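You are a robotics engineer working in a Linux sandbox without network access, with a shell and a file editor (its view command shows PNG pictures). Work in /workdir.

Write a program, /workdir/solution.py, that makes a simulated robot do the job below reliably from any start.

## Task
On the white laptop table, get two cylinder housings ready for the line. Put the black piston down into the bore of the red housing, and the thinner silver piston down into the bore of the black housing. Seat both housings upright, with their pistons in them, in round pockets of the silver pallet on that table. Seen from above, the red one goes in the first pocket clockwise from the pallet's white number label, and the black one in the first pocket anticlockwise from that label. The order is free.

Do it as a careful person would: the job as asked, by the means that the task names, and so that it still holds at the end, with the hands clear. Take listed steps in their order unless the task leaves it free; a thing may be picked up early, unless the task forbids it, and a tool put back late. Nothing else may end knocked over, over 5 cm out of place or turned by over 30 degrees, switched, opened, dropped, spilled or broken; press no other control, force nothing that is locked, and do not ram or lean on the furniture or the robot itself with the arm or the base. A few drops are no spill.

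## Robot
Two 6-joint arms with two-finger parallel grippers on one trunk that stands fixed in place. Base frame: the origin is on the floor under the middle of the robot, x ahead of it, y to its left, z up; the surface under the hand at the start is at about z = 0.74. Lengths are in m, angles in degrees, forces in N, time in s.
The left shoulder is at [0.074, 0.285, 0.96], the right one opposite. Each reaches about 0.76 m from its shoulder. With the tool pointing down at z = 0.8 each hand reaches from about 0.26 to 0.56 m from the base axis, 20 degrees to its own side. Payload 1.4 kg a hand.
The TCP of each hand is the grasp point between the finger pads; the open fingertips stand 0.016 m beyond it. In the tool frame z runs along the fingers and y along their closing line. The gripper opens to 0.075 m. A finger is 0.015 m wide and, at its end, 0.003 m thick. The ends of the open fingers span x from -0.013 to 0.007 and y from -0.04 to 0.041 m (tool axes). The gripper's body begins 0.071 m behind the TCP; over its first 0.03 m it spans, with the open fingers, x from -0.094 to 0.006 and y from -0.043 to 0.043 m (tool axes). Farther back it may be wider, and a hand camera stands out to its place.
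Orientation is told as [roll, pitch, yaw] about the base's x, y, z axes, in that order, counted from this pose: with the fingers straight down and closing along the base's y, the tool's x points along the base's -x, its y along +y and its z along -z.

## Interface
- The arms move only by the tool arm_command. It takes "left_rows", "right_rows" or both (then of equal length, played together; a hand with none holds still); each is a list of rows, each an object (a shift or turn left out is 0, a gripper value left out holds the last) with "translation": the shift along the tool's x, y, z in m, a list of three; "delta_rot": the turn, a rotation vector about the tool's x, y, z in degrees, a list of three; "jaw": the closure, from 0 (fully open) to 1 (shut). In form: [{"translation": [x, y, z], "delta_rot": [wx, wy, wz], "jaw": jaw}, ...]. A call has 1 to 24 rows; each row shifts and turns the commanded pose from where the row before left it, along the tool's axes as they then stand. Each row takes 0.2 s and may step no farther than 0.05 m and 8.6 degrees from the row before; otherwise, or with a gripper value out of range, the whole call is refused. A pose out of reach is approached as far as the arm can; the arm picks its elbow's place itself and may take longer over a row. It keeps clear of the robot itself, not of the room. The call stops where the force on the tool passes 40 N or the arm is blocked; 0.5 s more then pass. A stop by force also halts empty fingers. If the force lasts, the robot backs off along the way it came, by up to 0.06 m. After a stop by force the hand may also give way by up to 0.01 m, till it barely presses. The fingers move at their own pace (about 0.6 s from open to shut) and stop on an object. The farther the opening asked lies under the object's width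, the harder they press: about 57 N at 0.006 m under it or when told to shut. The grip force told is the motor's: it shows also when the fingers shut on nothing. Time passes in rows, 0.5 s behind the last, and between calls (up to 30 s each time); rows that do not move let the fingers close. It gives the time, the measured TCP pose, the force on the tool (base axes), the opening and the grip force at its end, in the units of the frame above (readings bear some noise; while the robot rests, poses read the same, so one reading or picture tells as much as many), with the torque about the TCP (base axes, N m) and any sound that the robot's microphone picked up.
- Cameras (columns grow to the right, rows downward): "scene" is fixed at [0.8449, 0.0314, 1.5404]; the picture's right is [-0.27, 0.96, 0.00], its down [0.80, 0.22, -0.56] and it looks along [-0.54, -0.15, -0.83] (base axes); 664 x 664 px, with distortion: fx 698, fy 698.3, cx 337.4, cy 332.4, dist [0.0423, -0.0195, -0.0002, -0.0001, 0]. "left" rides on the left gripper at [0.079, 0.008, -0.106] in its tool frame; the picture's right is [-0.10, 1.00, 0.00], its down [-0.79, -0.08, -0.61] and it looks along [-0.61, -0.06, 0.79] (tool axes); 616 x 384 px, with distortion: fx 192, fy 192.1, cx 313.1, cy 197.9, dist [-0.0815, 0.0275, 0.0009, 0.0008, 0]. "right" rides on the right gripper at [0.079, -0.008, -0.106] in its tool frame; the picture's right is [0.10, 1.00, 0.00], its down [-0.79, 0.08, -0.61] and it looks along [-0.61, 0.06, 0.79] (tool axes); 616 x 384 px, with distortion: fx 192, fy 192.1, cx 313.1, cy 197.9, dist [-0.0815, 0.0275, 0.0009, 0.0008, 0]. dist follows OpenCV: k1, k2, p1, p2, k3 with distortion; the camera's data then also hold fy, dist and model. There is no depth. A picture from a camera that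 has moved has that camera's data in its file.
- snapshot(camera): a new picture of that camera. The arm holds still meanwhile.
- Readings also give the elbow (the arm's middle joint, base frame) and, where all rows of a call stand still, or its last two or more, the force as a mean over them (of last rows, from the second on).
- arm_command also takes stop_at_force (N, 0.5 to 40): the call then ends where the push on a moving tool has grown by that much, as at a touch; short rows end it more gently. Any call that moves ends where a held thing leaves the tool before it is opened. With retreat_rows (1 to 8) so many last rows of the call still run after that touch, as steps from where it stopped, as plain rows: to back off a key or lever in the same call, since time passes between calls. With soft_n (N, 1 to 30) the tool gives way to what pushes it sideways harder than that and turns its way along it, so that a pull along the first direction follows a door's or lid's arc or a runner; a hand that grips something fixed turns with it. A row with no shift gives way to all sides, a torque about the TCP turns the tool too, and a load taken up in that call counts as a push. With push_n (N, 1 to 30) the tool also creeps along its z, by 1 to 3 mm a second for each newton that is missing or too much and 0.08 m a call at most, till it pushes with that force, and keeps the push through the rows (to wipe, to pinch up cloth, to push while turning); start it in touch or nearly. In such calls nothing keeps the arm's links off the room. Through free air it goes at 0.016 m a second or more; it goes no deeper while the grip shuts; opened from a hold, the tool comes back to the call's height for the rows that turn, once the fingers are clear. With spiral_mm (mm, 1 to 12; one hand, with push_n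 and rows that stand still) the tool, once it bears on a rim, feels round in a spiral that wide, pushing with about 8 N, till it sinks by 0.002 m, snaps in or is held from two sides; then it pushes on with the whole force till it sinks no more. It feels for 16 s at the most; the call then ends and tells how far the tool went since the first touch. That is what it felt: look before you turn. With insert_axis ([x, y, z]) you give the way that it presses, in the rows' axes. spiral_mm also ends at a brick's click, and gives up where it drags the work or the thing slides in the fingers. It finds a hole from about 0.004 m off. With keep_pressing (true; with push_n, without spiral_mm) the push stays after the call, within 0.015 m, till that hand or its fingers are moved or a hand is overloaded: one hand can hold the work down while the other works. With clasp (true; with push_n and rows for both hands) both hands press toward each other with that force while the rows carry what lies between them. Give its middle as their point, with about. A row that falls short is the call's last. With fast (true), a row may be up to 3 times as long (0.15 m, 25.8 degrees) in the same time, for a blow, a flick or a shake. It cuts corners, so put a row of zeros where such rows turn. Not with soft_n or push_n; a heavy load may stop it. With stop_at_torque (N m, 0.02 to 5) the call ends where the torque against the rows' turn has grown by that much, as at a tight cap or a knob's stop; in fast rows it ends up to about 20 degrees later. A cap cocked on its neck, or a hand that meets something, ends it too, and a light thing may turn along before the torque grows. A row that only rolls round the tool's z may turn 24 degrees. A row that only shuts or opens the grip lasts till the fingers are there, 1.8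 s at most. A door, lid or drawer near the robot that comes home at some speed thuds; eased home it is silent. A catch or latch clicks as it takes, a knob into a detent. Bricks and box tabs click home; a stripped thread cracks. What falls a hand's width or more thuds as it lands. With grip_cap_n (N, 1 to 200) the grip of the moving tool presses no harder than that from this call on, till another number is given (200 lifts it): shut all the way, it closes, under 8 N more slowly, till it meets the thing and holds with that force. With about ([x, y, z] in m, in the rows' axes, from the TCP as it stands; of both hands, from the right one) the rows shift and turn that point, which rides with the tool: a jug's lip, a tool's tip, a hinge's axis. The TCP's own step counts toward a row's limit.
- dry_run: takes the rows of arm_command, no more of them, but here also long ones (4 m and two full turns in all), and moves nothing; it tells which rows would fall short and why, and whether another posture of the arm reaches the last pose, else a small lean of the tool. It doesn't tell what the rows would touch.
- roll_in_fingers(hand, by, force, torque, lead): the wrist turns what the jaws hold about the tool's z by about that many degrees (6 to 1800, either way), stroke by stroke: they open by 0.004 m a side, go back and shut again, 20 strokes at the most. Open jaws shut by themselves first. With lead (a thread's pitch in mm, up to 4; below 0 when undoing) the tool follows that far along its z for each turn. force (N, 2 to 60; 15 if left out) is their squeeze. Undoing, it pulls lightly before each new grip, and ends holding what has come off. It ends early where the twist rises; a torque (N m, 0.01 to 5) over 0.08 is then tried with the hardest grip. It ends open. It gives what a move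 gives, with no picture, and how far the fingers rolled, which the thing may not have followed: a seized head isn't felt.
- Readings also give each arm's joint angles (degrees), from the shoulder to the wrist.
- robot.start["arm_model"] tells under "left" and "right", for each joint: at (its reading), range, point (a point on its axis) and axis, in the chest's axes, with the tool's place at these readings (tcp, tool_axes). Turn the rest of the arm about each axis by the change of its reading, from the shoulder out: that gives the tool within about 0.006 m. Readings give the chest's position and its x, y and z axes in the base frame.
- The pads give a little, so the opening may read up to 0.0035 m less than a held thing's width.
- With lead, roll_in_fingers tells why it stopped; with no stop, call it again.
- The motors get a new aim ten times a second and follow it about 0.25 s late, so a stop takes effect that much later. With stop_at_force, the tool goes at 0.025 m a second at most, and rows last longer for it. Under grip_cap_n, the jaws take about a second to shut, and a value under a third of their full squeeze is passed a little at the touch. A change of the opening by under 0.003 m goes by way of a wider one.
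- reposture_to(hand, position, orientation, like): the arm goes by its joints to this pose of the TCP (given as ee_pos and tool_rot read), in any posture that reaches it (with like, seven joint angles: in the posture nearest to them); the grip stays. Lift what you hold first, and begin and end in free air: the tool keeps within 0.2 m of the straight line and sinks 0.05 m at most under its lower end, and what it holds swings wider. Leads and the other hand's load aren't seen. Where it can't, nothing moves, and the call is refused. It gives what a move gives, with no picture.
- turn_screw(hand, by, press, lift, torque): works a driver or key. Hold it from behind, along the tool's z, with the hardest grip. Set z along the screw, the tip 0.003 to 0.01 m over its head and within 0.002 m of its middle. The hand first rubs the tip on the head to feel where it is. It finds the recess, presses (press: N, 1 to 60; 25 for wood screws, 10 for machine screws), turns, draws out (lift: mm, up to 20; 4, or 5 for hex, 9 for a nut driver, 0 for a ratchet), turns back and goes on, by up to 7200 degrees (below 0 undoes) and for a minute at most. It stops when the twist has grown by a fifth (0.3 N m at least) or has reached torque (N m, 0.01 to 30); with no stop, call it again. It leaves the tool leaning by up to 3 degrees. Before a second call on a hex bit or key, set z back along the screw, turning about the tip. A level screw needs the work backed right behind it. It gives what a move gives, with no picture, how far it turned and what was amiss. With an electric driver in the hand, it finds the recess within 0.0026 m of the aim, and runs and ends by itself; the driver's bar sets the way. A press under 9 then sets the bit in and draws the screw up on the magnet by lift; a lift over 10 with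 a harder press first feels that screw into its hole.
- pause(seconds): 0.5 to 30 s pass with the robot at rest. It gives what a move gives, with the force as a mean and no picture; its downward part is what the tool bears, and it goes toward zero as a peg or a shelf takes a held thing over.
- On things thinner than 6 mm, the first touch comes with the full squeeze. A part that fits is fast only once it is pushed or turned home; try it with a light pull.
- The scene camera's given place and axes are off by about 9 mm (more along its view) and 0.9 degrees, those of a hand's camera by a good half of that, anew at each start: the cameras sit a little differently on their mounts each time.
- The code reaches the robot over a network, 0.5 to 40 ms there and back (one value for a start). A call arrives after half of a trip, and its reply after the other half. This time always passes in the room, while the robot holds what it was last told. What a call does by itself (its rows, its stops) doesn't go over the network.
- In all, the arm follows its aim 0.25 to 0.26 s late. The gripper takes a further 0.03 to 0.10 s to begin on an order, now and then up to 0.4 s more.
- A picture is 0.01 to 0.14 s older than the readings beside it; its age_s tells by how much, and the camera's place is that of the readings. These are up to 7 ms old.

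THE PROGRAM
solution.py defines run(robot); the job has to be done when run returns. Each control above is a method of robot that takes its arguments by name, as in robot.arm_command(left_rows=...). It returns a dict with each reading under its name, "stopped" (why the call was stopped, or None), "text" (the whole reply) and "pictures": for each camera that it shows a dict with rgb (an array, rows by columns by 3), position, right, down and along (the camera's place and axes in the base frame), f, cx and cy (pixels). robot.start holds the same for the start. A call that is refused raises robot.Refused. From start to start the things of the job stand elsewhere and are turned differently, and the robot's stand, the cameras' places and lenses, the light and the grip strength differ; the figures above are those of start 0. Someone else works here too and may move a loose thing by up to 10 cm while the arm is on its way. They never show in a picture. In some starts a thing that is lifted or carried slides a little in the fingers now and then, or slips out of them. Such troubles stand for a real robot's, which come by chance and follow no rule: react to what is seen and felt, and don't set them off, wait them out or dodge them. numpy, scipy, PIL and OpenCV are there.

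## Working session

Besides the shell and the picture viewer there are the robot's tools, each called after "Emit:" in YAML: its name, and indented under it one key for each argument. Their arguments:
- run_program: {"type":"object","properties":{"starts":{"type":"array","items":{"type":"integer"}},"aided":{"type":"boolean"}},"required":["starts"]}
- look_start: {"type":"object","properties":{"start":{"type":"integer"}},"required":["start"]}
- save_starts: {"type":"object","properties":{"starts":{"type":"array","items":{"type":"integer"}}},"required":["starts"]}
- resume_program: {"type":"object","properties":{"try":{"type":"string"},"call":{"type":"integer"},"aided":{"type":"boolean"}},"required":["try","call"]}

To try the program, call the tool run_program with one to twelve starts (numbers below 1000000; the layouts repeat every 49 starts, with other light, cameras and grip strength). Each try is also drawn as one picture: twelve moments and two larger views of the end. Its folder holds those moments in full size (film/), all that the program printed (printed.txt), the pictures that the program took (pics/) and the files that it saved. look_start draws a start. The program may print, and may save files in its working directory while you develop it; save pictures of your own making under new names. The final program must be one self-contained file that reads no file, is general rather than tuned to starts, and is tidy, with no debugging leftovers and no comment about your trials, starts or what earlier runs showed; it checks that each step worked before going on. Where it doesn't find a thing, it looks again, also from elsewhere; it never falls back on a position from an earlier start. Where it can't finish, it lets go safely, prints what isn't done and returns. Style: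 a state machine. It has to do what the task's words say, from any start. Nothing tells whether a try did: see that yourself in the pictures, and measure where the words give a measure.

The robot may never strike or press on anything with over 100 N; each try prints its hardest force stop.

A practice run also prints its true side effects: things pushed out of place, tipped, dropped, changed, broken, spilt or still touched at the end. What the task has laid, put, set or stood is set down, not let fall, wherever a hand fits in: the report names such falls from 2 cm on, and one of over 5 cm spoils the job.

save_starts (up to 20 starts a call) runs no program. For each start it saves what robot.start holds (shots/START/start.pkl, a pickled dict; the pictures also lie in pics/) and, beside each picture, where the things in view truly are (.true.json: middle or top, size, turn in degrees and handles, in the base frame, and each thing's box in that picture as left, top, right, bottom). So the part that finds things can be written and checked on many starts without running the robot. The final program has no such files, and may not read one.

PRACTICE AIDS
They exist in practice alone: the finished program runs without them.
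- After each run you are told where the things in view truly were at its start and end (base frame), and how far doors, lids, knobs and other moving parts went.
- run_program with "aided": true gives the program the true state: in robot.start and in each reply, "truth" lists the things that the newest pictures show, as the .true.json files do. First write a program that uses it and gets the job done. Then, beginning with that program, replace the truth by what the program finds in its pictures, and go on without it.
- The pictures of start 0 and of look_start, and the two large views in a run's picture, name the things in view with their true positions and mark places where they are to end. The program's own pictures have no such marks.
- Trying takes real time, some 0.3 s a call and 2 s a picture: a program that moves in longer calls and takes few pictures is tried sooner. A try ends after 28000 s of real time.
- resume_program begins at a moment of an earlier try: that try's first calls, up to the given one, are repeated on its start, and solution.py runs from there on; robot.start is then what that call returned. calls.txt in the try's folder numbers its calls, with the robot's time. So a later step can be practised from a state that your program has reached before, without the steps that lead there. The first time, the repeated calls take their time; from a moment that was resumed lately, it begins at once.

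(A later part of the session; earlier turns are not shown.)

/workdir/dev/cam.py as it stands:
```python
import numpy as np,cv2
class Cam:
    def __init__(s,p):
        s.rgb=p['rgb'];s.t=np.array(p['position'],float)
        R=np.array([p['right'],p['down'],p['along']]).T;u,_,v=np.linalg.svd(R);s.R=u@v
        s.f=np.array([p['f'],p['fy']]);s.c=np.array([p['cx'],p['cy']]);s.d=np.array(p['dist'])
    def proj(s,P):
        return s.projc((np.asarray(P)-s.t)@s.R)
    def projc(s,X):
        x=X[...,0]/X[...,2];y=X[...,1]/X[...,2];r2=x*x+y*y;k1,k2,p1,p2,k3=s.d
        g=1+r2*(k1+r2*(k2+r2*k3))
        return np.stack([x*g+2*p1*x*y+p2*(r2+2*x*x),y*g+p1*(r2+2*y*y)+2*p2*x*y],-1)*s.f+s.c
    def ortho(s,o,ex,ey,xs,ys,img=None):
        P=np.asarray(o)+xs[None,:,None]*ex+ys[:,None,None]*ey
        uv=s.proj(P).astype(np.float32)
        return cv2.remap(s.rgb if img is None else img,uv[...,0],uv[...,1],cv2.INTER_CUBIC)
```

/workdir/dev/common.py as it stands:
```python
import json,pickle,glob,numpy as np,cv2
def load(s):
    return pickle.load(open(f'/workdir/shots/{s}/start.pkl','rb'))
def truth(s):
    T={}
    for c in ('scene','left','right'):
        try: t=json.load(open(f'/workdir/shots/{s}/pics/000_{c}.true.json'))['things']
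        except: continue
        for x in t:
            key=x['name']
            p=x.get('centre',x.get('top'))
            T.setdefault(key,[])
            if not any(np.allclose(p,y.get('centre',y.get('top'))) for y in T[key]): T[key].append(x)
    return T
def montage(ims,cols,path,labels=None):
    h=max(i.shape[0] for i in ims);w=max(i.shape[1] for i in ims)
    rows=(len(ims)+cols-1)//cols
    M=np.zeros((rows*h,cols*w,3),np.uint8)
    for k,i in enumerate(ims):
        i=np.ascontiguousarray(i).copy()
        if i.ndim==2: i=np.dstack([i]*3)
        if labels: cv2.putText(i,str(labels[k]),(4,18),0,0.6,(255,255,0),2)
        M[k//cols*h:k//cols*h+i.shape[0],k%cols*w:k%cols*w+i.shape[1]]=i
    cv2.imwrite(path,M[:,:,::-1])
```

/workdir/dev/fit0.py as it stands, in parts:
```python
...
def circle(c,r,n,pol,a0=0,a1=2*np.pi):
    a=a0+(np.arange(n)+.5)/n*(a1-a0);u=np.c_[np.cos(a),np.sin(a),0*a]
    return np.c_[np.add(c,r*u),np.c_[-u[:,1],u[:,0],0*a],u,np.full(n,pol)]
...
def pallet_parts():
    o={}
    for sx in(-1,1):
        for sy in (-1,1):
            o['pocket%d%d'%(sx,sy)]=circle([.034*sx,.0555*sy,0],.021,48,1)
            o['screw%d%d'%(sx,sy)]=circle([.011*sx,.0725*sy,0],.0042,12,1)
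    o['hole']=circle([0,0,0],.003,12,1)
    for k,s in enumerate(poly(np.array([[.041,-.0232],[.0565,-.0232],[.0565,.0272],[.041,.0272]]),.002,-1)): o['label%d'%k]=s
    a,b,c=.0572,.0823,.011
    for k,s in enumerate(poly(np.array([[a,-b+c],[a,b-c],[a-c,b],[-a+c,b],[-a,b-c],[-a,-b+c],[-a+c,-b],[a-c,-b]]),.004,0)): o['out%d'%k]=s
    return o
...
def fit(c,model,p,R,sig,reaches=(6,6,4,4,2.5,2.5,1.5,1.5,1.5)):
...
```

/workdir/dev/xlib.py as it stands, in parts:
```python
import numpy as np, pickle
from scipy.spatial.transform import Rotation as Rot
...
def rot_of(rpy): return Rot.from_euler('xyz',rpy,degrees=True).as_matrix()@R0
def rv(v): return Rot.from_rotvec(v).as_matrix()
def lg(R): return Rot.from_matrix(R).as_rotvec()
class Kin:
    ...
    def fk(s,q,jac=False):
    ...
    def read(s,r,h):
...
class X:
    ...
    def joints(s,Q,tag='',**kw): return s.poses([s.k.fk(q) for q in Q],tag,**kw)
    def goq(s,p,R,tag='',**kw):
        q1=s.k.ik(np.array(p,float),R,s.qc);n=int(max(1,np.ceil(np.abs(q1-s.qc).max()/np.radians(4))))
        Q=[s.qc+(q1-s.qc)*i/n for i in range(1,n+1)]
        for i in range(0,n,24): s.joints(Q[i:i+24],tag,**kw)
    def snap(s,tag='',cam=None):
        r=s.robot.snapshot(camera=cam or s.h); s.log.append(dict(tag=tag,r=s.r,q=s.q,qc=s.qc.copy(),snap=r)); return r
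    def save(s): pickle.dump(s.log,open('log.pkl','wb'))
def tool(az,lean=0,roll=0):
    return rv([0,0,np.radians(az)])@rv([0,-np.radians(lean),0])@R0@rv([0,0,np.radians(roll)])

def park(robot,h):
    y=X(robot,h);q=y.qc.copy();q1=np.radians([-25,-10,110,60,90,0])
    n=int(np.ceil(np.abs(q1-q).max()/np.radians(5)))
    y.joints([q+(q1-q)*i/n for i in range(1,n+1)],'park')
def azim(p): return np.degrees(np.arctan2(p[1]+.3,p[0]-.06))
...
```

View /workdir/pics/a.png

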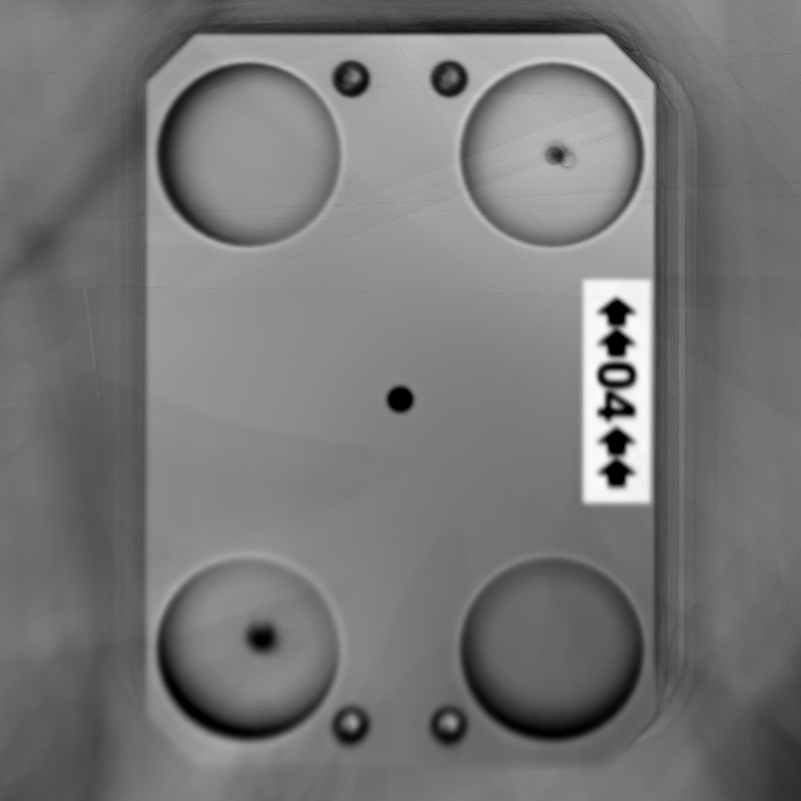

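```bash
cd /workdir/dev; sed -i 's/\[.034\*sx,.0555\*sy,0\],.021,48,1/[.034*sx,.0555*sy,.00025],.0206,48,1/; s/,.0042,12,1/,.0041,12,1/; s/\[0,0,0\],.003,12,1/[0,0,0],.0026,12,1/; s/\.0565/.0566/g' fit0.py; cat > t3.py <<'E'
from common import *;from fit0 import *
from xlib import *
from scipy.optimize import least_squares
np.set_printoptions(precision=2)
E=np.vstack(list(pallet_parts().values()))
out=pickle.load(open('t2.pkl','rb'));D={}
for s,q,qc,c,p,R,info,pt,Rt,r in out:
    p,R,info=fit(c,lambda e:E,p,R,[.02]*3+[.1]*3,(2.5,1.5,1.5))
    D.setdefault(s,[]).append((q,qc,R.T@(c.t-p),R.T@c.R,c,pt,Rt,r))
K={s:Kin(load(s)['arm_model']['right']) for s in D}
def grav(k,q):
    p,R,J=k.fk(q,True);A=J[3:].T
    Rr=np.eye(3);t=np.zeros(3);P=[]
    for i in range(6):
        a=Rr@k.ax[i];pp=Rr@k.pt[i]+t;P.append(pp);Ri=rv(a*(q[i]-k.at[i]));t=Ri@(t-pp)+pp;Rr=Ri@Rr
    M=[((P[1]+P[2])/2,1.4,1),((P[2]+P[3])/2,1.0,2),(P[4],.45,3),(P[5],.35,4),(p+R@[-.044,0,-.1],.7,5)]
    return np.array([sum(A[j]@np.cross(x-P[j],[0,0,-9.8*m]) for x,m,l in M if l>=j) for j in range(6)])
for s in D: D[s]=[d+(grav(K[s],d[0]),) for d in D[s]]
S=list(D)
def resid(x,mode,show=False):
    o=[]
    for i,s in enumerate(S):
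        y=x[15*i:15*i+15];k=K[s];rr=[]
        for q,qc,tc,Rc,c,pt,Rt,r,g in D[s]:
            p0,R0_=k.fk(q);tm=R0_.T@(c.t-p0);Rm=R0_.T@c.R
            qq=q+y[:6]
            if mode>0: qq=qq+x[-12:-6]*g
            if mode>1: qq=qq-x[-6:]*np.tanh((qc-q)/.002)
            p1,R1=k.fk(qq);cp=p1+R1@(tm+y[6:9]);cR=R1@rv(y[9:12])@Rm
            Rp=rv([0,0,y[14]])@Rt;pp=pt+[y[12],y[13],0]
            e=np.r_[(Rp@tc+pp-cp)*1000,np.degrees(lg(Rp@Rc@cR.T))];rr.append(e)
        rr=np.array(rr);o+=[(rr/[.7,.7,.7,.15,.15,.15]).ravel(),y/np.r_[[.06]*6,[.004]*3,[.008]*3,.0004,.0004,.005]]
        if show: print(s,len(rr),'off',np.degrees(y[:6]),'mount',y[6:9]*1000,np.degrees(y[9:12]),'rms',rr.std(0))
    o.append(x[-12:]/.05)
    if show: print('flex deg/Nm',np.degrees(x[-12:-6]),'lash',np.degrees(x[-6:]))
    return np.concatenate(o)
for mode in (0,1,2):
    r=least_squares(resid,np.zeros(15*len(S)+12),args=(mode,),loss='soft_l1',x_scale=.01,max_nfev=12);resid(r.x,mode,True)
c=D[2][0];p0,R0_=K[2].fk(c[0]);print(R0_.T@(c[4].t-p0)*1000,R0_.T@c[4].R*100, c[-1])
E
time python3 t3.py
```

```text
2 25 off [ 0.22  0.13  0.12 -0.02  0.9  -0.27] mount [-5.66 -5.98  5.12] [ 0.1   0.49 -0.17] rms [1.   0.72 0.46 0.23 0.2  0.2 ]
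26 23 off [-0.19  0.92  1.5   3.43  1.65 -0.66] mount [-2.4   5.41 -5.93] [-0.41  0.72 -0.64] rms [1.53 1.88 1.6  0.24 0.32 0.2 ]
35 26 off [ 0.18  0.04  0.08 -0.48  0.68 -0.74] mount [ 3.07 -5.48 -2.75] [-0.46 -0.56 -0.61] rms [0.83 0.73 0.86 0.16 0.2  0.17]
10 10 off [-0.49  0.31  0.4   0.77 -1.53 -0.56] mount [-0.14 -2.36 -9.19] [-1.02  0.22 -0.47] rms [0.86 1.99 1.12 0.39 0.12 0.14]
flex deg/Nm [0. 0. 0. 0. 0. 0.] lash [0. 0. 0. 0. 0. 0.]
2 25 off [ 0.19 -0.28 -0.41 -0.3   0.76 -0.25] mount [-5.87 -5.83  4.72] [ 0.19  0.36 -0.19] rms [1.05 0.76 0.45 0.24 0.23 0.2 ]
26 23 off [-0.09  0.93  1.15  1.79  0.88 -0.41] mount [ -2.27   5.18 -11.15] [ 0.37  0.94 -0.43] rms [2.49 2.77 2.   0.38 0.59 0.27]
35 26 off [ 0.17 -0.54 -0.6  -0.68  0.51 -0.56] mount [ 3.05 -5.61 -1.59] [-0.25 -0.59 -0.5 ] rms [0.77 0.83 0.72 0.15 0.28 0.17]
10 10 off [-0.01 -0.17 -0.09  0.13 -1.04 -0.36] mount [-0.87 -6.43 -9.97] [-0.96  0.08 -0.29] rms [1.8  3.11 1.62 0.34 0.22 0.16]
flex deg/Nm [ 0.    0.03  0.15  0.56  0.1  -0.  ] lash [0. 0. 0. 0. 0. 0.]
2 25 off [ 0.2  -0.28 -0.42 -0.33  0.76 -0.26] mount [-5.81 -5.85  4.48] [ 0.18  0.34 -0.2 ] rms [1.07 0.75 0.36 0.24 0.21 0.13]
26 23 off [-0.11  0.9   1.14  1.81  0.88 -0.43] mount [ -2.81   5.29 -11.39] [ 0.33  0.89 -0.44] rms [2.56 2.72 1.94 0.39 0.57 0.24]
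35 26 off [ 0.16 -0.54 -0.59 -0.71  0.52 -0.58] mount [ 2.7  -5.45 -2.1 ] [-0.32 -0.63 -0.52] rms [0.76 0.68 0.68 0.17 0.24 0.1 ]
10 10 off [ 0.01 -0.18 -0.1   0.12 -1.06 -0.37] mount [-1.18 -7.02 -9.99] [-0.98  0.08 -0.3 ] rms [2.18 2.9  1.36 0.35 0.22 0.06]
flex deg/Nm [-0.    0.04  0.15  0.57  0.08 -0.  ] lash [ 0.13  0.09  0.04 -0.04  0.07  0.05]
[  79.56   -6.75 -106.42] [[  9.59 -78.78 -60.85]
 [ 99.54   7.59   5.86]
 [  0.   -61.13  79.14]] [ 0.    7.69  5.34  0.4  -0.07 -0.  ]
real	1m44.929s
user	1m48.014s
sys	0m0.184s
```

```bash
cd /workdir/dev; python3 - <<'E'
s=open('xlib.py').read()
s=s.replace("import numpy as np, pickle","import numpy as np, pickle, cv2")
s=s.replace("def rv(v): return Rot.from_rotvec(v).as_matrix()","def rv(v): return cv2.Rodrigues(np.array(v,float))[0]")
open('xlib.py','w').write(s)
s=open('t3.py').read()
s=s[:s.index('def resid')]+'''
def step(x,mode,show=False):
    n=len(x);A=[];b=[]
    for i,s in enumerate(S):
        y=x[15*i:15*i+15];k=K[s];rr=[]
        for q,qc,tc,Rc,c,pt,Rt,r,g in D[s]:
            p0,R0_=k.fk(q);tm=R0_.T@(c.t-p0);Rm=R0_.T@c.R
            sg=np.tanh((qc-q)/.002)
            qq=q+y[:6]+x[-12:-6]*g-x[-6:]*sg
            p1,R1,J=k.fk(qq,True);cp=p1+R1@(tm+y[6:9]);cR=R1@rv(y[9:12])@Rm
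            Rp=rv([0,0,y[14]])@Rt;pp=pt+[y[12],y[13],0]
            e=np.r_[(Rp@tc+pp-cp),lg(Rp@Rc@cR.T)]
            J[:3]+=np.cross(J[3:].T,cp-p1).T
            H=np.zeros((6,n));o=15*i;H[:,o:o+6]=J;H[:3,o+6:o+9]=R1;H[3:,o+9:o+12]=R1;H[0,o+12]=H[1,o+13]=-1;H[:3,o+14]=-np.cross([0,0,1],Rp@tc);H[5,o+14]=-1
            if mode>0:H[:,-12:-6]=J*g
            if mode>1:H[:,-6:]=-J*sg
            # about the pallet's middle
            d=pp-cp;M=np.eye(6);M[:3,3:]=-np.array([[0,-d[2],d[1]],[d[2],0,-d[0]],[-d[1],d[0],0]]);e=M@e;H=M@H
            w=1/np.r_[[.0008]*3,[.002]*3];w=w/np.sqrt(1+np.mean((e*w)**2)/4)
            A.append(H*w[:,None]);b.append(e*w);rr.append(np.r_[e[:3]*1000,np.degrees(e[3:])])
        rr=np.array(rr)
        if show: print(s,len(rr),'off',np.degrees(y[:6]),'mount',y[6:9]*1000,np.degrees(y[9:12]),'rms',1.48*np.median(np.abs(rr),0))
    w=1/np.r_[np.tile(np.r_[[.06]*6,[.005]*3,[.008]*3,.0004,.0004,.005],len(S)),[.05]*12]
    A.append(np.diag(w));b.append(-x*w)
    if show: print('flex deg/Nm',np.degrees(x[-12:-6]),'lash',np.degrees(x[-6:]))
    return x+np.linalg.lstsq(np.vstack(A),np.concatenate(b),rcond=None)[0]
for mode in (0,1,2):
    x=np.zeros(15*len(S)+12)
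    for it in range(10): x=step(x,mode,it==9)
'''
open('t3.py','w').write(s)
E
time python3 t3.py
```

```text
2 25 off [ 0.19  0.05  0.4  -0.21  0.9  -0.66] mount [-5.77 -5.11  4.42] [0.07 0.51 0.09] rms [1.01 0.72 0.52 0.17 0.2  0.16]
26 23 off [-1.52  2.8  -4.3   7.42  2.   -1.33] mount [-3.95  3.77  5.58] [-0.77  0.65 -0.06] rms [1.75 1.93 1.81 0.33 0.19 0.25]
35 26 off [ 0.25 -0.04  0.48 -0.79  0.72 -1.47] mount [ 3.22 -3.73 -4.09] [-0.52 -0.56  0.04] rms [0.89 1.12 1.06 0.16 0.15 0.23]
10 10 off [-1.43  1.6  -1.67  2.06 -2.49 -2.21] mount [ 1.14  3.39 -9.83] [-0.29 -0.26 -0.1 ] rms [0.63 0.89 0.98 0.19 0.1  0.17]
flex deg/Nm [0. 0. 0. 0. 0. 0.] lash [0. 0. 0. 0. 0. 0.]
2 25 off [ 0.2  -0.03  0.54 -0.11  0.93 -0.67] mount [-5.61 -5.12  5.74] [0.03 0.5  0.09] rms [0.97 0.63 0.33 0.22 0.16 0.17]
26 23 off [-1.53  2.72 -3.94  7.21  2.02 -1.32] mount [-3.85  3.8   6.13] [-0.8   0.62 -0.06] rms [1.81 1.85 1.92 0.25 0.15 0.26]
35 26 off [ 0.24 -0.1   0.66 -0.8   0.72 -1.54] mount [ 3.35 -3.73 -2.93] [-0.54 -0.58  0.03] rms [0.79 0.82 0.87 0.11 0.15 0.22]
10 10 off [-1.43  1.38 -1.39  2.11 -2.48 -2.17] mount [ 1.26  3.39 -7.85] [-0.3  -0.29 -0.1 ] rms [0.63 0.96 0.97 0.18 0.07 0.16]
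flex deg/Nm [-0.    0.01 -0.08  0.54 -0.02 -0.09] lash [0. 0. 0. 0. 0. 0.]
2 25 off [ 0.22 -0.01 -0.02 -0.12  0.92 -0.68] mount [-5.6  -5.1   5.23] [0.01 0.47 0.1 ] rms [0.72 0.65 0.35 0.19 0.17 0.12]
26 23 off [-1.53  2.52 -4.42  7.33  2.04 -1.31] mount [-4.63  3.77  6.59] [-0.82  0.56 -0.06] rms [1.8  1.62 1.92 0.31 0.19 0.11]
35 26 off [ 0.23 -0.12  0.1  -0.77  0.68 -1.58] mount [ 2.97 -3.59 -3.29] [-0.55 -0.62  0.02] rms [0.63 0.67 0.83 0.14 0.15 0.08]
10 10 off [-1.42  1.01 -1.59  2.05 -2.5  -2.21] mount [ 0.48  3.37 -7.11] [-0.27 -0.27 -0.1 ] rms [0.22 0.43 0.61 0.21 0.08 0.03]
flex deg/Nm [ 0.    0.01  0.03  0.44 -0.19 -0.1 ] lash [0.16 0.04 0.04 0.03 0.09 0.06]
real	0m4.498s
user	0m6.958s
sys	0m0.213s
```

```bash
cd /workdir/dev; sed -i 's/        rr=np.array(rr)$/        rr=np.array(rr)\n        if show and s==26 and mode==2: print(np.c_[np.degrees([d[0] for d in D[s]]).round(0),rr])/' t3.py; python3 t3.py | tail -29 | head -25
```

```text
flex deg/Nm [-0.    0.01 -0.08  0.54 -0.02 -0.09] lash [0. 0. 0. 0. 0. 0.]
2 25 off [ 0.22 -0.01 -0.02 -0.12  0.92 -0.68] mount [-5.6  -5.1   5.23] [0.01 0.47 0.1 ] rms [0.72 0.65 0.35 0.19 0.17 0.12]
[[ 52.    26.    94.    31.    80.     9.    -0.21  -4.14  -1.05  -0.09   0.15   0.07]
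 [ 54.    36.    68.    64.    79.     3.     2.43  -0.75   0.02  -0.44   0.05  -0.03]
 [ 21.    37.    80.    54.    62.    52.     0.55   5.35   2.85   0.19   0.02  -0.13]
 [ 37.    28.    90.    37.    82.    43.    -1.61   2.13  -0.83   0.35  -0.13  -0.11]
 [ 63.    41.    66.    63.    96.   -55.     1.6   -0.38  -1.32   0.27  -0.09  -0.01]
 [ 44.    38.    79.    41.    64.    13.     0.5   -2.     0.41   0.13   0.3    0.04]
 [ 43.    28.    93.    42.    85.    60.    -0.32   0.67  -1.31  -0.29  -0.23  -0.03]
 [ 43.    30.    84.    49.    80.    35.     0.07   1.1   -0.36  -0.26  -0.16  -0.03]
 [ 32.    26.    91.    44.    69.    11.    -1.61   2.26   0.24   0.09   0.07   0.02]
 [ 34.    12.   112.    32.    66.    45.    -2.41  -0.78  -2.5    0.03   0.13   0.03]
 [ 42.    27.    81.    59.    77.    52.     1.92   1.36   0.27  -0.81  -0.27  -0.14]
 [ 49.    22.    95.    47.    75.   -48.    -1.27  -3.58  -2.39  -0.27   0.26  -0.06]
 [ 71.    36.    76.    48.   119.    -0.    -0.23  -0.02  -4.8   -0.12  -0.15   0.33]
 [ 41.    44.    66.    55.    61.     2.     1.21   0.03   0.46   0.22   0.1   -0.07]
 [ 51.    56.    35.    78.    90.     0.    -0.77  -0.92  -5.25  -0.44   0.45  -0.1 ]
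 [ 52.    37.    84.    40.    90.     0.    -0.72  -1.24  -0.78   0.21   0.22   0.06]
 [ 52.    54.    60.    54.    90.     0.     1.62   2.23   2.36   0.11  -0.08   0.06]
 [ 48.    51.    64.    61.    90.    46.     2.94   4.02   1.3   -0.3   -0.35  -0.1 ]
 [ 55.    51.    64.    61.    90.   -46.     2.94   0.79   1.07   0.32  -0.01  -0.17]
 [ 54.    55.    58.    48.    90.    -0.     1.     1.04   1.58  -0.06  -0.09   0.12]
 [ 55.    55.    57.    49.    90.     0.     1.1    1.01   1.27  -0.1    0.03   0.16]
 [ 54.    55.    57.    49.    91.     0.     1.65   0.72   1.95  -0.06  -0.02   0.1 ]
 [ 54.    56.    58.    48.    90.    -0.     0.6    1.24   1.61  -0.03   0.04   0.14]]
```

```bash
cd /workdir/dev; python3 - <<'E'
s=open('t3.py').read()
s=s[:s.index('def step')]+'''
def solve(s,mode):
    k=K[s];x=np.zeros(39);qm=np.mean([d[0] for d in D[s]],0)
    for it in range(10):
        A=[];b=[];rr=[];y=x
        for q,qc,tc,Rc,c,pt,Rt,r,g in D[s]:
            p0,R0_=k.fk(q);tm=R0_.T@(c.t-p0);Rm=R0_.T@c.R
            sg=np.tanh((qc-q)/.002)
            qq=q+y[:6]+x[15:21]*g-np.radians([.16,.04,.04,.03,.09,.06])*sg+x[21:27]*(q-qm)
            p1,R1,J=k.fk(qq,True);cp=p1+R1@(tm+y[6:9])+x[27:30];cR=rv(x[30:33])@R1@rv(y[9:12])@Rm
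            Rp=rv([0,0,y[14]])@Rt;pp=pt+[y[12],y[13],0]
            e=np.r_[(Rp@tc+pp-cp),lg(Rp@Rc@cR.T)]
            J[:3]+=np.cross(J[3:].T,cp-p1).T
            H=np.zeros((6,39));o=0;H[:,o:o+6]=J;H[:3,o+6:o+9]=R1;H[3:,o+9:o+12]=R1;H[0,o+12]=H[1,o+13]=-1;H[:3,o+14]=-np.cross([0,0,1],Rp@tc);H[5,o+14]=-1
            if 'f' in mode:H[:,15:21]=J*g
            if 'g' in mode:H[:,21:27]=J*(q-qm)
            if 'b' in mode:H[:3,27:30]=np.eye(3)
            if 'r' in mode:H[3:,30:33]=np.eye(3)
            d=pp-cp;M=np.eye(6);M[:3,3:]=-np.array([[0,-d[2],d[1]],[d[2],0,-d[0]],[-d[1],d[0],0]]);e=M@e;H=M@H
            w=1/np.r_[[.0008]*3,[.002]*3];w=w/np.sqrt(1+np.mean((e*w)**2)/4)
            A.append(H*w[:,None]);b.append(e*w);rr.append(np.r_[e[:3]*1000,np.degrees(e[3:])])
        w=1/np.r_[[.06]*6,[.005]*3,[.008]*3,.0004,.0004,.005,[.05]*12,[.03]*3,[.05]*9]
        A.append(np.diag(w));b.append(-x*w)
        x=x+np.linalg.lstsq(np.vstack(A),np.concatenate(b),rcond=None)[0]
    print(s,mode,'rms',np.array(rr).std(0),'off',np.degrees(y[:6]),'m',y[6:9]*1000,'f',np.degrees(x[15:21]) if 'f' in mode else '','g',x[21:27]*100 if 'g' in mode else '',x[27:30]*1000 if 'b' in mode else '',np.degrees(x[30:33]) if 'r' in mode else '')
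for s in (26,2,35):
    for m in ('','f','g','b','br','fg'): solve(s,m)
'''
open('t4.py','w').write(s)
E
python3 t4.py
```

```text
26  rms [1.62 2.22 1.98 0.28 0.22 0.12] off [-1.52  2.68 -4.24  7.53  2.01 -1.35] m [-4.69  3.79  6.25] f  g   
26 f rms [1.14 1.79 1.83 0.31 0.19 0.11] off [-1.57  4.28 -4.6   7.    2.16 -1.54] m [-3.84  4.33  4.89] f [-0.   -0.1  -0.04  1.12 -0.9  -0.02] g   
26 g rms [1.1  1.79 1.81 0.33 0.21 0.17] off [-1.55  3.45 -4.68  7.34  2.14 -1.51] m [-4.12  4.6   2.44] f  g [-1.03 -1.12  0.18 -0.84  0.81  0.16]  
26 b rms [1.03 1.54 1.78 0.28 0.19 0.09] off [ 0.22  0.88 -0.27  5.56  2.06 -1.16] m [-2.93  5.97 -0.09] f  g  [21.06  0.29 -2.18] 
26 br rms [0.99 1.29 1.73 0.25 0.18 0.06] off [ 0.13  0.96 -0.79  6.89  1.31 -0.78] m [-3.37  4.66 -1.66] f  g  [21.71  1.81 -6.9 ] [ 0.09 -1.12  0.33]
26 fg rms [0.78 1.47 2.1  0.29 0.18 0.17] off [-1.55  2.53 -2.61  5.93  2.05 -1.56] m [-4.04  4.6   2.26] f [-0.    0.1  -0.42  2.48  1.26 -0.04] g [-1.17 -1.39  1.26  3.11  1.99  0.15]  
2  rms [0.9  0.59 0.51 0.22 0.18 0.13] off [ 0.22  0.13  0.32 -0.17  0.9  -0.66] m [-5.72 -5.16  4.26] f  g   
2 f rms [0.75 0.52 0.5  0.21 0.19 0.13] off [ 0.22 -0.42 -0.17 -0.06  0.92 -0.67] m [-5.69 -5.06  5.73] f [-0.    0.04  0.07  0.38  0.29  0.01] g   
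2 g rms [0.9  0.5  0.55 0.22 0.18 0.13] off [ 0.23  0.01  0.28  0.    0.89 -0.67] m [-5.75 -5.21  5.26] f  g [-0.01 -0.13 -0.5  -0.78 -0.21 -0.05]  
2 b rms [0.75 0.68 0.52 0.22 0.18 0.13] off [ 0.35  0.13 -0.25  0.39  0.9  -0.65] m [-5.72 -5.06  3.51] f  g  [-0.02 -1.26 -3.17] 
2 br rms [0.69 0.54 0.47 0.2  0.19 0.09] off [ 0.43  0.22 -0.29  0.7   0.49 -0.51] m [-5.92 -5.39  3.01] f  g  [ 0.94 -1.54 -3.8 ] [-0.14 -0.54  0.01]
2 fg rms [0.73 0.5  0.49 0.21 0.19 0.13] off [ 0.22  0.61 -0.19 -0.14  0.93 -0.67] m [-5.69 -5.08  5.61] f [ 0.   -0.07  0.09  0.47 -0.96  0.  ] g [ 0.04  1.1  -0.23  0.01 -1.17 -0.06]  
35  rms [0.58 0.55 0.8  0.16 0.18 0.08] off [ 0.24  0.    0.46 -0.77  0.67 -1.5 ] m [ 2.88 -3.6  -4.19] f  g   
35 f rms [0.67 0.48 0.67 0.14 0.14 0.08] off [ 0.23 -0.75  0.   -0.82  0.68 -1.55] m [ 2.78 -3.62 -3.04] f [-0.    0.06  0.08  0.44 -0.24 -0.08] g   
35 g rms [0.72 0.54 0.67 0.14 0.13 0.09] off [ 0.23 -0.17  0.43 -0.55  0.65 -1.55] m [ 2.98 -3.72 -2.78] f  g [ 0.38  0.29 -0.31 -0.9   0.33 -0.12]  
35 b rms [0.57 0.59 0.76 0.16 0.18 0.08] off [-0.29  0.16  0.17 -0.65  0.67 -1.51] m [ 2.81 -3.78 -3.96] f  g  [-3.55  2.9   0.1 ] 
35 br rms [0.54 0.44 0.65 0.13 0.17 0.08] off [-0.09  0.24  0.   -0.16  0.33 -1.43] m [ 2.65 -4.06 -4.74] f  g  [-2.18  2.18 -1.42] [-0.11 -0.5  -0.17]
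35 fg rms [0.61 0.5  0.66 0.14 0.13 0.09] off [ 0.22 -0.5  -0.29 -0.73  0.68 -1.56] m [ 2.96 -3.69 -2.51] f [-0.    0.03  0.13  0.41 -0.47 -0.08] g [ 0.39  0.38 -0.01 -0.09 -0.12 -0.12]  
```

```bash
cd /workdir
cat dev/xlib.py > solution.py; cat >> solution.py <<'E'
def run(robot):
    park(robot,'left')
    x=X(robot)
    p=np.array([.50,-.16,.86])
    x.goq(p+[0,0,.05],tool(azim(p),5));x.goq(p-[.03,0,0],tool(azim(p),0))
    for jaw in (0,.45,.75,.89,1):
        x.joints([x.qc]*3,jaw=jaw);x.snap('fing');print(x.r['right_width'])
    x.joints([x.qc]*3,jaw=.5)
    cam=robot.start['pictures']['scene']
    for lean,roll in ((0,0),(0,45),(0,90),(0,-45),(0,-90),(40,0),(40,90),(40,-90),(70,90),(70,-90),(70,45),(70,-45)):
        p=np.array([.48,-.14,.84]) if lean<10 else np.array([.58,-.10,.85])
        x.goq(p,tool(azim(p),lean,roll));x.snap('shape','scene')
    x.save()
E
```

```text
(no output)
```

Emit:
run_program:
  starts: [35,2]

```text
start 35: the program ran to its end; ended at 75 s after 43 calls; force stops 0; side effects: none; picture: runs/009_start35/film.png
truly, at the start (base frame, m): large piston middle [0.612, -0.346, 0.752], turned -111.0 degrees; housing red top [0.557, -0.273, 0.743], turned -88.0 degrees; small piston middle [0.52, -0.32, 0.752], turned 149.0 degrees; housing black top [0.468, -0.226, 0.743], turned -126.0 degrees; large-bore housing middle [0.557, -0.273, 0.752], turned -98.0 degrees; fourth pocket of pallet 04 top [0.393, 0.02, 0.777], turned 174.0 degrees; small-bore housing middle [0.468, -0.226, 0.752], turned -32.0 degrees; second pocket of pallet 04 top [0.382, -0.091, 0.777], turned 174.0 degrees; network plug tab middle [0.379, -0.285, 0.765], turned to -0.0 degrees (shut 0.0, open 18.0); network plug middle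 [0.379, -0.285, 0.754], turned -137.0 degrees; laptop middle [0.263, -0.448, 0.752], turned -137.0 degrees; carrier pallet middle [0.421, -0.04, 0.76], turned 174.0 degrees; laptop lid middle [0.394, -0.588, 0.869], turned to 125.1 degrees (shut 0.0, open 135.0); large-bore housing middle [0.552, -0.41, 0.752], turned 135.0 degrees; network lead middle [0.549, -0.116, 0.745]
truly, at the end (base frame, m): large piston middle [0.612, -0.346, 0.752], turned -111.0 degrees; housing red top [0.557, -0.273, 0.743], turned -88.0 degrees; small piston middle [0.52, -0.32, 0.752], turned 149.0 degrees; housing black top [0.468, -0.226, 0.743], turned -126.0 degrees; large-bore housing middle [0.557, -0.273, 0.752], turned -98.0 degrees; fourth pocket of pallet 04 top [0.393, 0.02, 0.777], turned 174.0 degrees; small-bore housing middle [0.468, -0.226, 0.752], turned -32.0 degrees; second pocket of pallet 04 top [0.382, -0.091, 0.777], turned 174.0 degrees; network lead middle [0.549, -0.116, 0.745]; carrier pallet middle [0.421, -0.04, 0.76], turned 174.0 degrees; network plug tab middle [0.379, -0.285, 0.765], turned to -0.0 degrees (shut 0.0, open 18.0); network plug middle [0.379, -0.285, 0.754], turned -137.0 degrees; teaching pin middle [0.829, 0.018, 0.805], turned 135.0 degrees; large-bore housing middle [0.552, -0.41, 0.752], turned 135.0 degrees; paper sheet middle [0.792, -0.371, 0.74]; cap pusher middle [0.937, 0.138, 0.833], slid to 0.0 (shut 0.0, open 0.074)
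truly, parts that move: network plug tab turns from 0 (shut) to 18 (open) degrees: -0 at the start, -0 to -0 on the way, -0 at the end; laptop lid turns from 0 (shut) to 135 (open) degrees: 125.1 at the start, 125.1 to 125.1 on the way, 125.1 at the end; air pressure knob turns from 0 (shut) to 240 (open) degrees: 180 at the start, 180 to 180 on the way, 180 at the end; cap pusher slides from 0 (shut) to 74 (open) mm: 0 at the start, 0 to 0 on the way, 0 at the end
0.0751
0.0407
0.0188
0.008
0.0
 right hand out of reach, approached as far as the arm can: row 9 (row 9: joint 6 at its end (1 is at the shoulder); short by 0.002 m and 3.0 degrees)
 right hand out of reach, approached as far as the arm can: row 1 (row 1: joint 6 at its end (1 is at the shoulder); short by 0.001 m and 4.0 degrees)
 right hand out of reach, approached as far as the arm can: row 18 (row 18: the arm can't take that pose from this posture; short by 0.004 m and 4.0 degrees)
 right hand out of reach, approached as far as the arm can: row 21 (row 21: joint 6 at its end (1 is at the shoulder); short by 0.002 m and 4.0 degrees)
 right hand out of reach, approached as far as the arm can: row 1 (row 1: joint 6 at its end (1 is at the shoulder); short by 0.001 m and 4.0 degrees)
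 right hand out of reach, approached as far as the arm can: row 21 (row 21: the arm can't take that pose from this posture; short by 0.002 m and 4.0 degrees)
 right hand out of reach, approached as far as the arm can: row 2 (row 2: the arm can't take that pose from this posture; short by 0.003 m and 4.0 degrees)
 right hand out of reach, approached as far as the arm can: row 21 (row 21: joint 6 at its end (1 is at the shoulder); short by 0.001 m and 4.0 degrees)

start 2: the program ran to its end; ended at 76 s after 43 calls; force stops 0; side effects: none; picture: runs/009_start2/film.png
truly, at the start (base frame, m): large piston middle [0.548, -0.223, 0.752], turned -164.0 degrees; housing red top [0.595, -0.26, 0.743], turned -135.0 degrees; small piston middle [0.577, -0.308, 0.752], turned -83.0 degrees; housing black top [0.474, -0.179, 0.743], turned 41.0 degrees; large-bore housing middle [0.595, -0.26, 0.752], turned -145.0 degrees; fourth pocket of pallet 04 top [0.374, -0.008, 0.777], turned 136.0 degrees; small-bore housing middle [0.474, -0.179, 0.752], turned 135.0 degrees; second pocket of pallet 04 top [0.296, -0.088, 0.777], turned 136.0 degrees; network plug tab middle [0.344, -0.25, 0.765], turned to -0.0 degrees (shut 0.0, open 18.0); network plug middle [0.344, -0.25, 0.754], turned -137.0 degrees; carrier pallet middle [0.359, -0.072, 0.76], turned 136.0 degrees; laptop middle [0.228, -0.413, 0.752], turned -137.0 degrees; laptop lid middle [0.358, -0.553, 0.869], turned to 125.1 degrees (shut 0.0, open 135.0); large-bore housing middle [0.516, -0.375, 0.752], turned 135.0 degrees; network lead middle [0.514, -0.081, 0.745]
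truly, at the end (base frame, m): large piston middle [0.548, -0.223, 0.752], turned -164.0 degrees; housing red top [0.595, -0.26, 0.743], turned -135.0 degrees; small piston middle [0.577, -0.308, 0.752], turned -83.0 degrees; housing black top [0.474, -0.179, 0.743], turned 41.0 degrees; large-bore housing middle [0.595, -0.26, 0.752], turned -145.0 degrees; fourth pocket of pallet 04 top [0.374, -0.008, 0.777], turned 136.0 degrees; small-bore housing middle [0.474, -0.179, 0.752], turned 135.0 degrees; second pocket of pallet 04 top [0.296, -0.088, 0.777], turned 136.0 degrees; network lead middle [0.514, -0.081, 0.745]; carrier pallet middle [0.359, -0.072, 0.76], turned 136.0 degrees; large-bore housing middle [0.516, -0.375, 0.752], turned 135.0 degrees; paper sheet middle [0.757, -0.335, 0.74]; teaching pin middle [0.793, 0.053, 0.805], turned 135.0 degrees; network plug tab middle [0.344, -0.25, 0.765], turned to -0.0 degrees (shut 0.0, open 18.0); network plug middle [0.344, -0.25, 0.754], turned -137.0 degrees; cap pusher middle [0.902, 0.173, 0.833], slid to 0.0 (shut 0.0, open 0.074)
truly, parts that move: network plug tab turns from 0 (shut) to 18 (open) degrees: -0 at the start, -0 to -0 on the way, -0 at the end; laptop lid turns from 0 (shut) to 135 (open) degrees: 125.1 at the start, 125.1 to 125.1 on the way, 125.1 at the end; air pressure knob turns from 0 (shut) to 240 (open) degrees: 180 at the start, 180 to 180 on the way, 180 at the end; cap pusher slides from 0 (shut) to 74 (open) mm: 0 at the start, 0 to 0 on the way, 0 at the end
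0.0751
0.041
0.0189
0.0082
0.0001
 right hand out of reach, approached as far as the arm can: row 9 (row 9: joint 6 at its end (1 is at the shoulder); short by 0.002 m and 3.0 degrees)
 right hand out of reach, approached as far as the arm can: row 1 (row 1: joint 6 at its end (1 is at the shoulder); short by 0.001 m and 4.0 degrees)
 right hand out of reach, approached as far as the arm can: row 17 (row 17: the arm can't take that pose from this posture; short by 0.004 m and 4.0 degrees)
 right hand out of reach, approached as far as the arm can: row 21 (row 21: joint 6 at its end (1 is at the shoulder); short by 0.002 m and 5.0 degrees)
 right hand out of reach, approached as far as the arm can: row 1 (row 1: joint 6 at its end (1 is at the shoulder); short by 0.001 m and 4.0 degrees)
 right hand out of reach, approached as far as the arm can: row 22 (row 22: the arm can't take that pose from this posture; short by 0.003 m and 4.0 degrees)
 right hand out of reach, approached as far as the arm can: row 2 (row 2: the arm can't take that pose from this posture; short by 0.003 m and 4.0 degrees)
 right hand out of reach, approached as far as the arm can: row 22 (row 22: joint 6 at its end (1 is at the shoulder); short by 0.001 m and 4.0 degrees)
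```

```bash
cd /workdir/dev; cat > t5.py <<'E'
from common import *;from cam import *;from xlib import *
import itertools
L=pickle.load(open('../runs/009_start35/log.pkl','rb'))
S=[e for e in L if 'snap' in e]
ims=[cv2.resize((255*(S[i]['snap']['pictures']['right']['rgb'][150:300,170:470]/255)**.6).astype(np.uint8),None,fx=2.2,fy=2.2,interpolation=cv2.INTER_CUBIC) for i in (0,2,4)]
montage(ims,3,'../pics/a.png')
ims=[]
for e in [S[i] for i in (5,6,7,9,11,12,13,15)]:
    c=Cam(e['snap']['pictures']['scene']);p=np.array(e['r']['right_ee_pos']);R=rot_of(e['r']['right_tool_rot'])
    m=c.proj(p+R@[-.02,0,-.12]).astype(int);z=1.3;lo=m-180
    im=cv2.warpAffine((255*(c.rgb/255)**.55).astype(np.uint8),np.float32([[z,0,-lo[0]*z],[0,z,-lo[1]*z]]),(468,468),flags=cv2.INTER_CUBIC)
    f=lambda P:tuple(((c.proj(p+R@np.array(P))-lo)*z).astype(int))
    for box,col in ((((-.094,.006),(-.043,.043),(-.101,-.071)),(255,0,0)),(((-.075,-.013),(-.031,.031),(-.2,-.101)),(0,255,0))):
        V=list(itertools.product(*box))
        for a,b in itertools.combinations(V,2):
            if sum(x!=y for x,y in zip(a,b))==1: cv2.line(im,f(a),f(b),col,1,cv2.LINE_AA)
    for P in ([0,0,0],[.079,-.008,-.106],[0,.02,.016],[0,-.02,.016],[-.044,0,-.1663]): cv2.circle(im,f(P),3,(255,255,0),-1)
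    ims.append(im)
montage(ims,4,'../pics/b.png')
E
python3 t5.py
```

```text
(no output)
```

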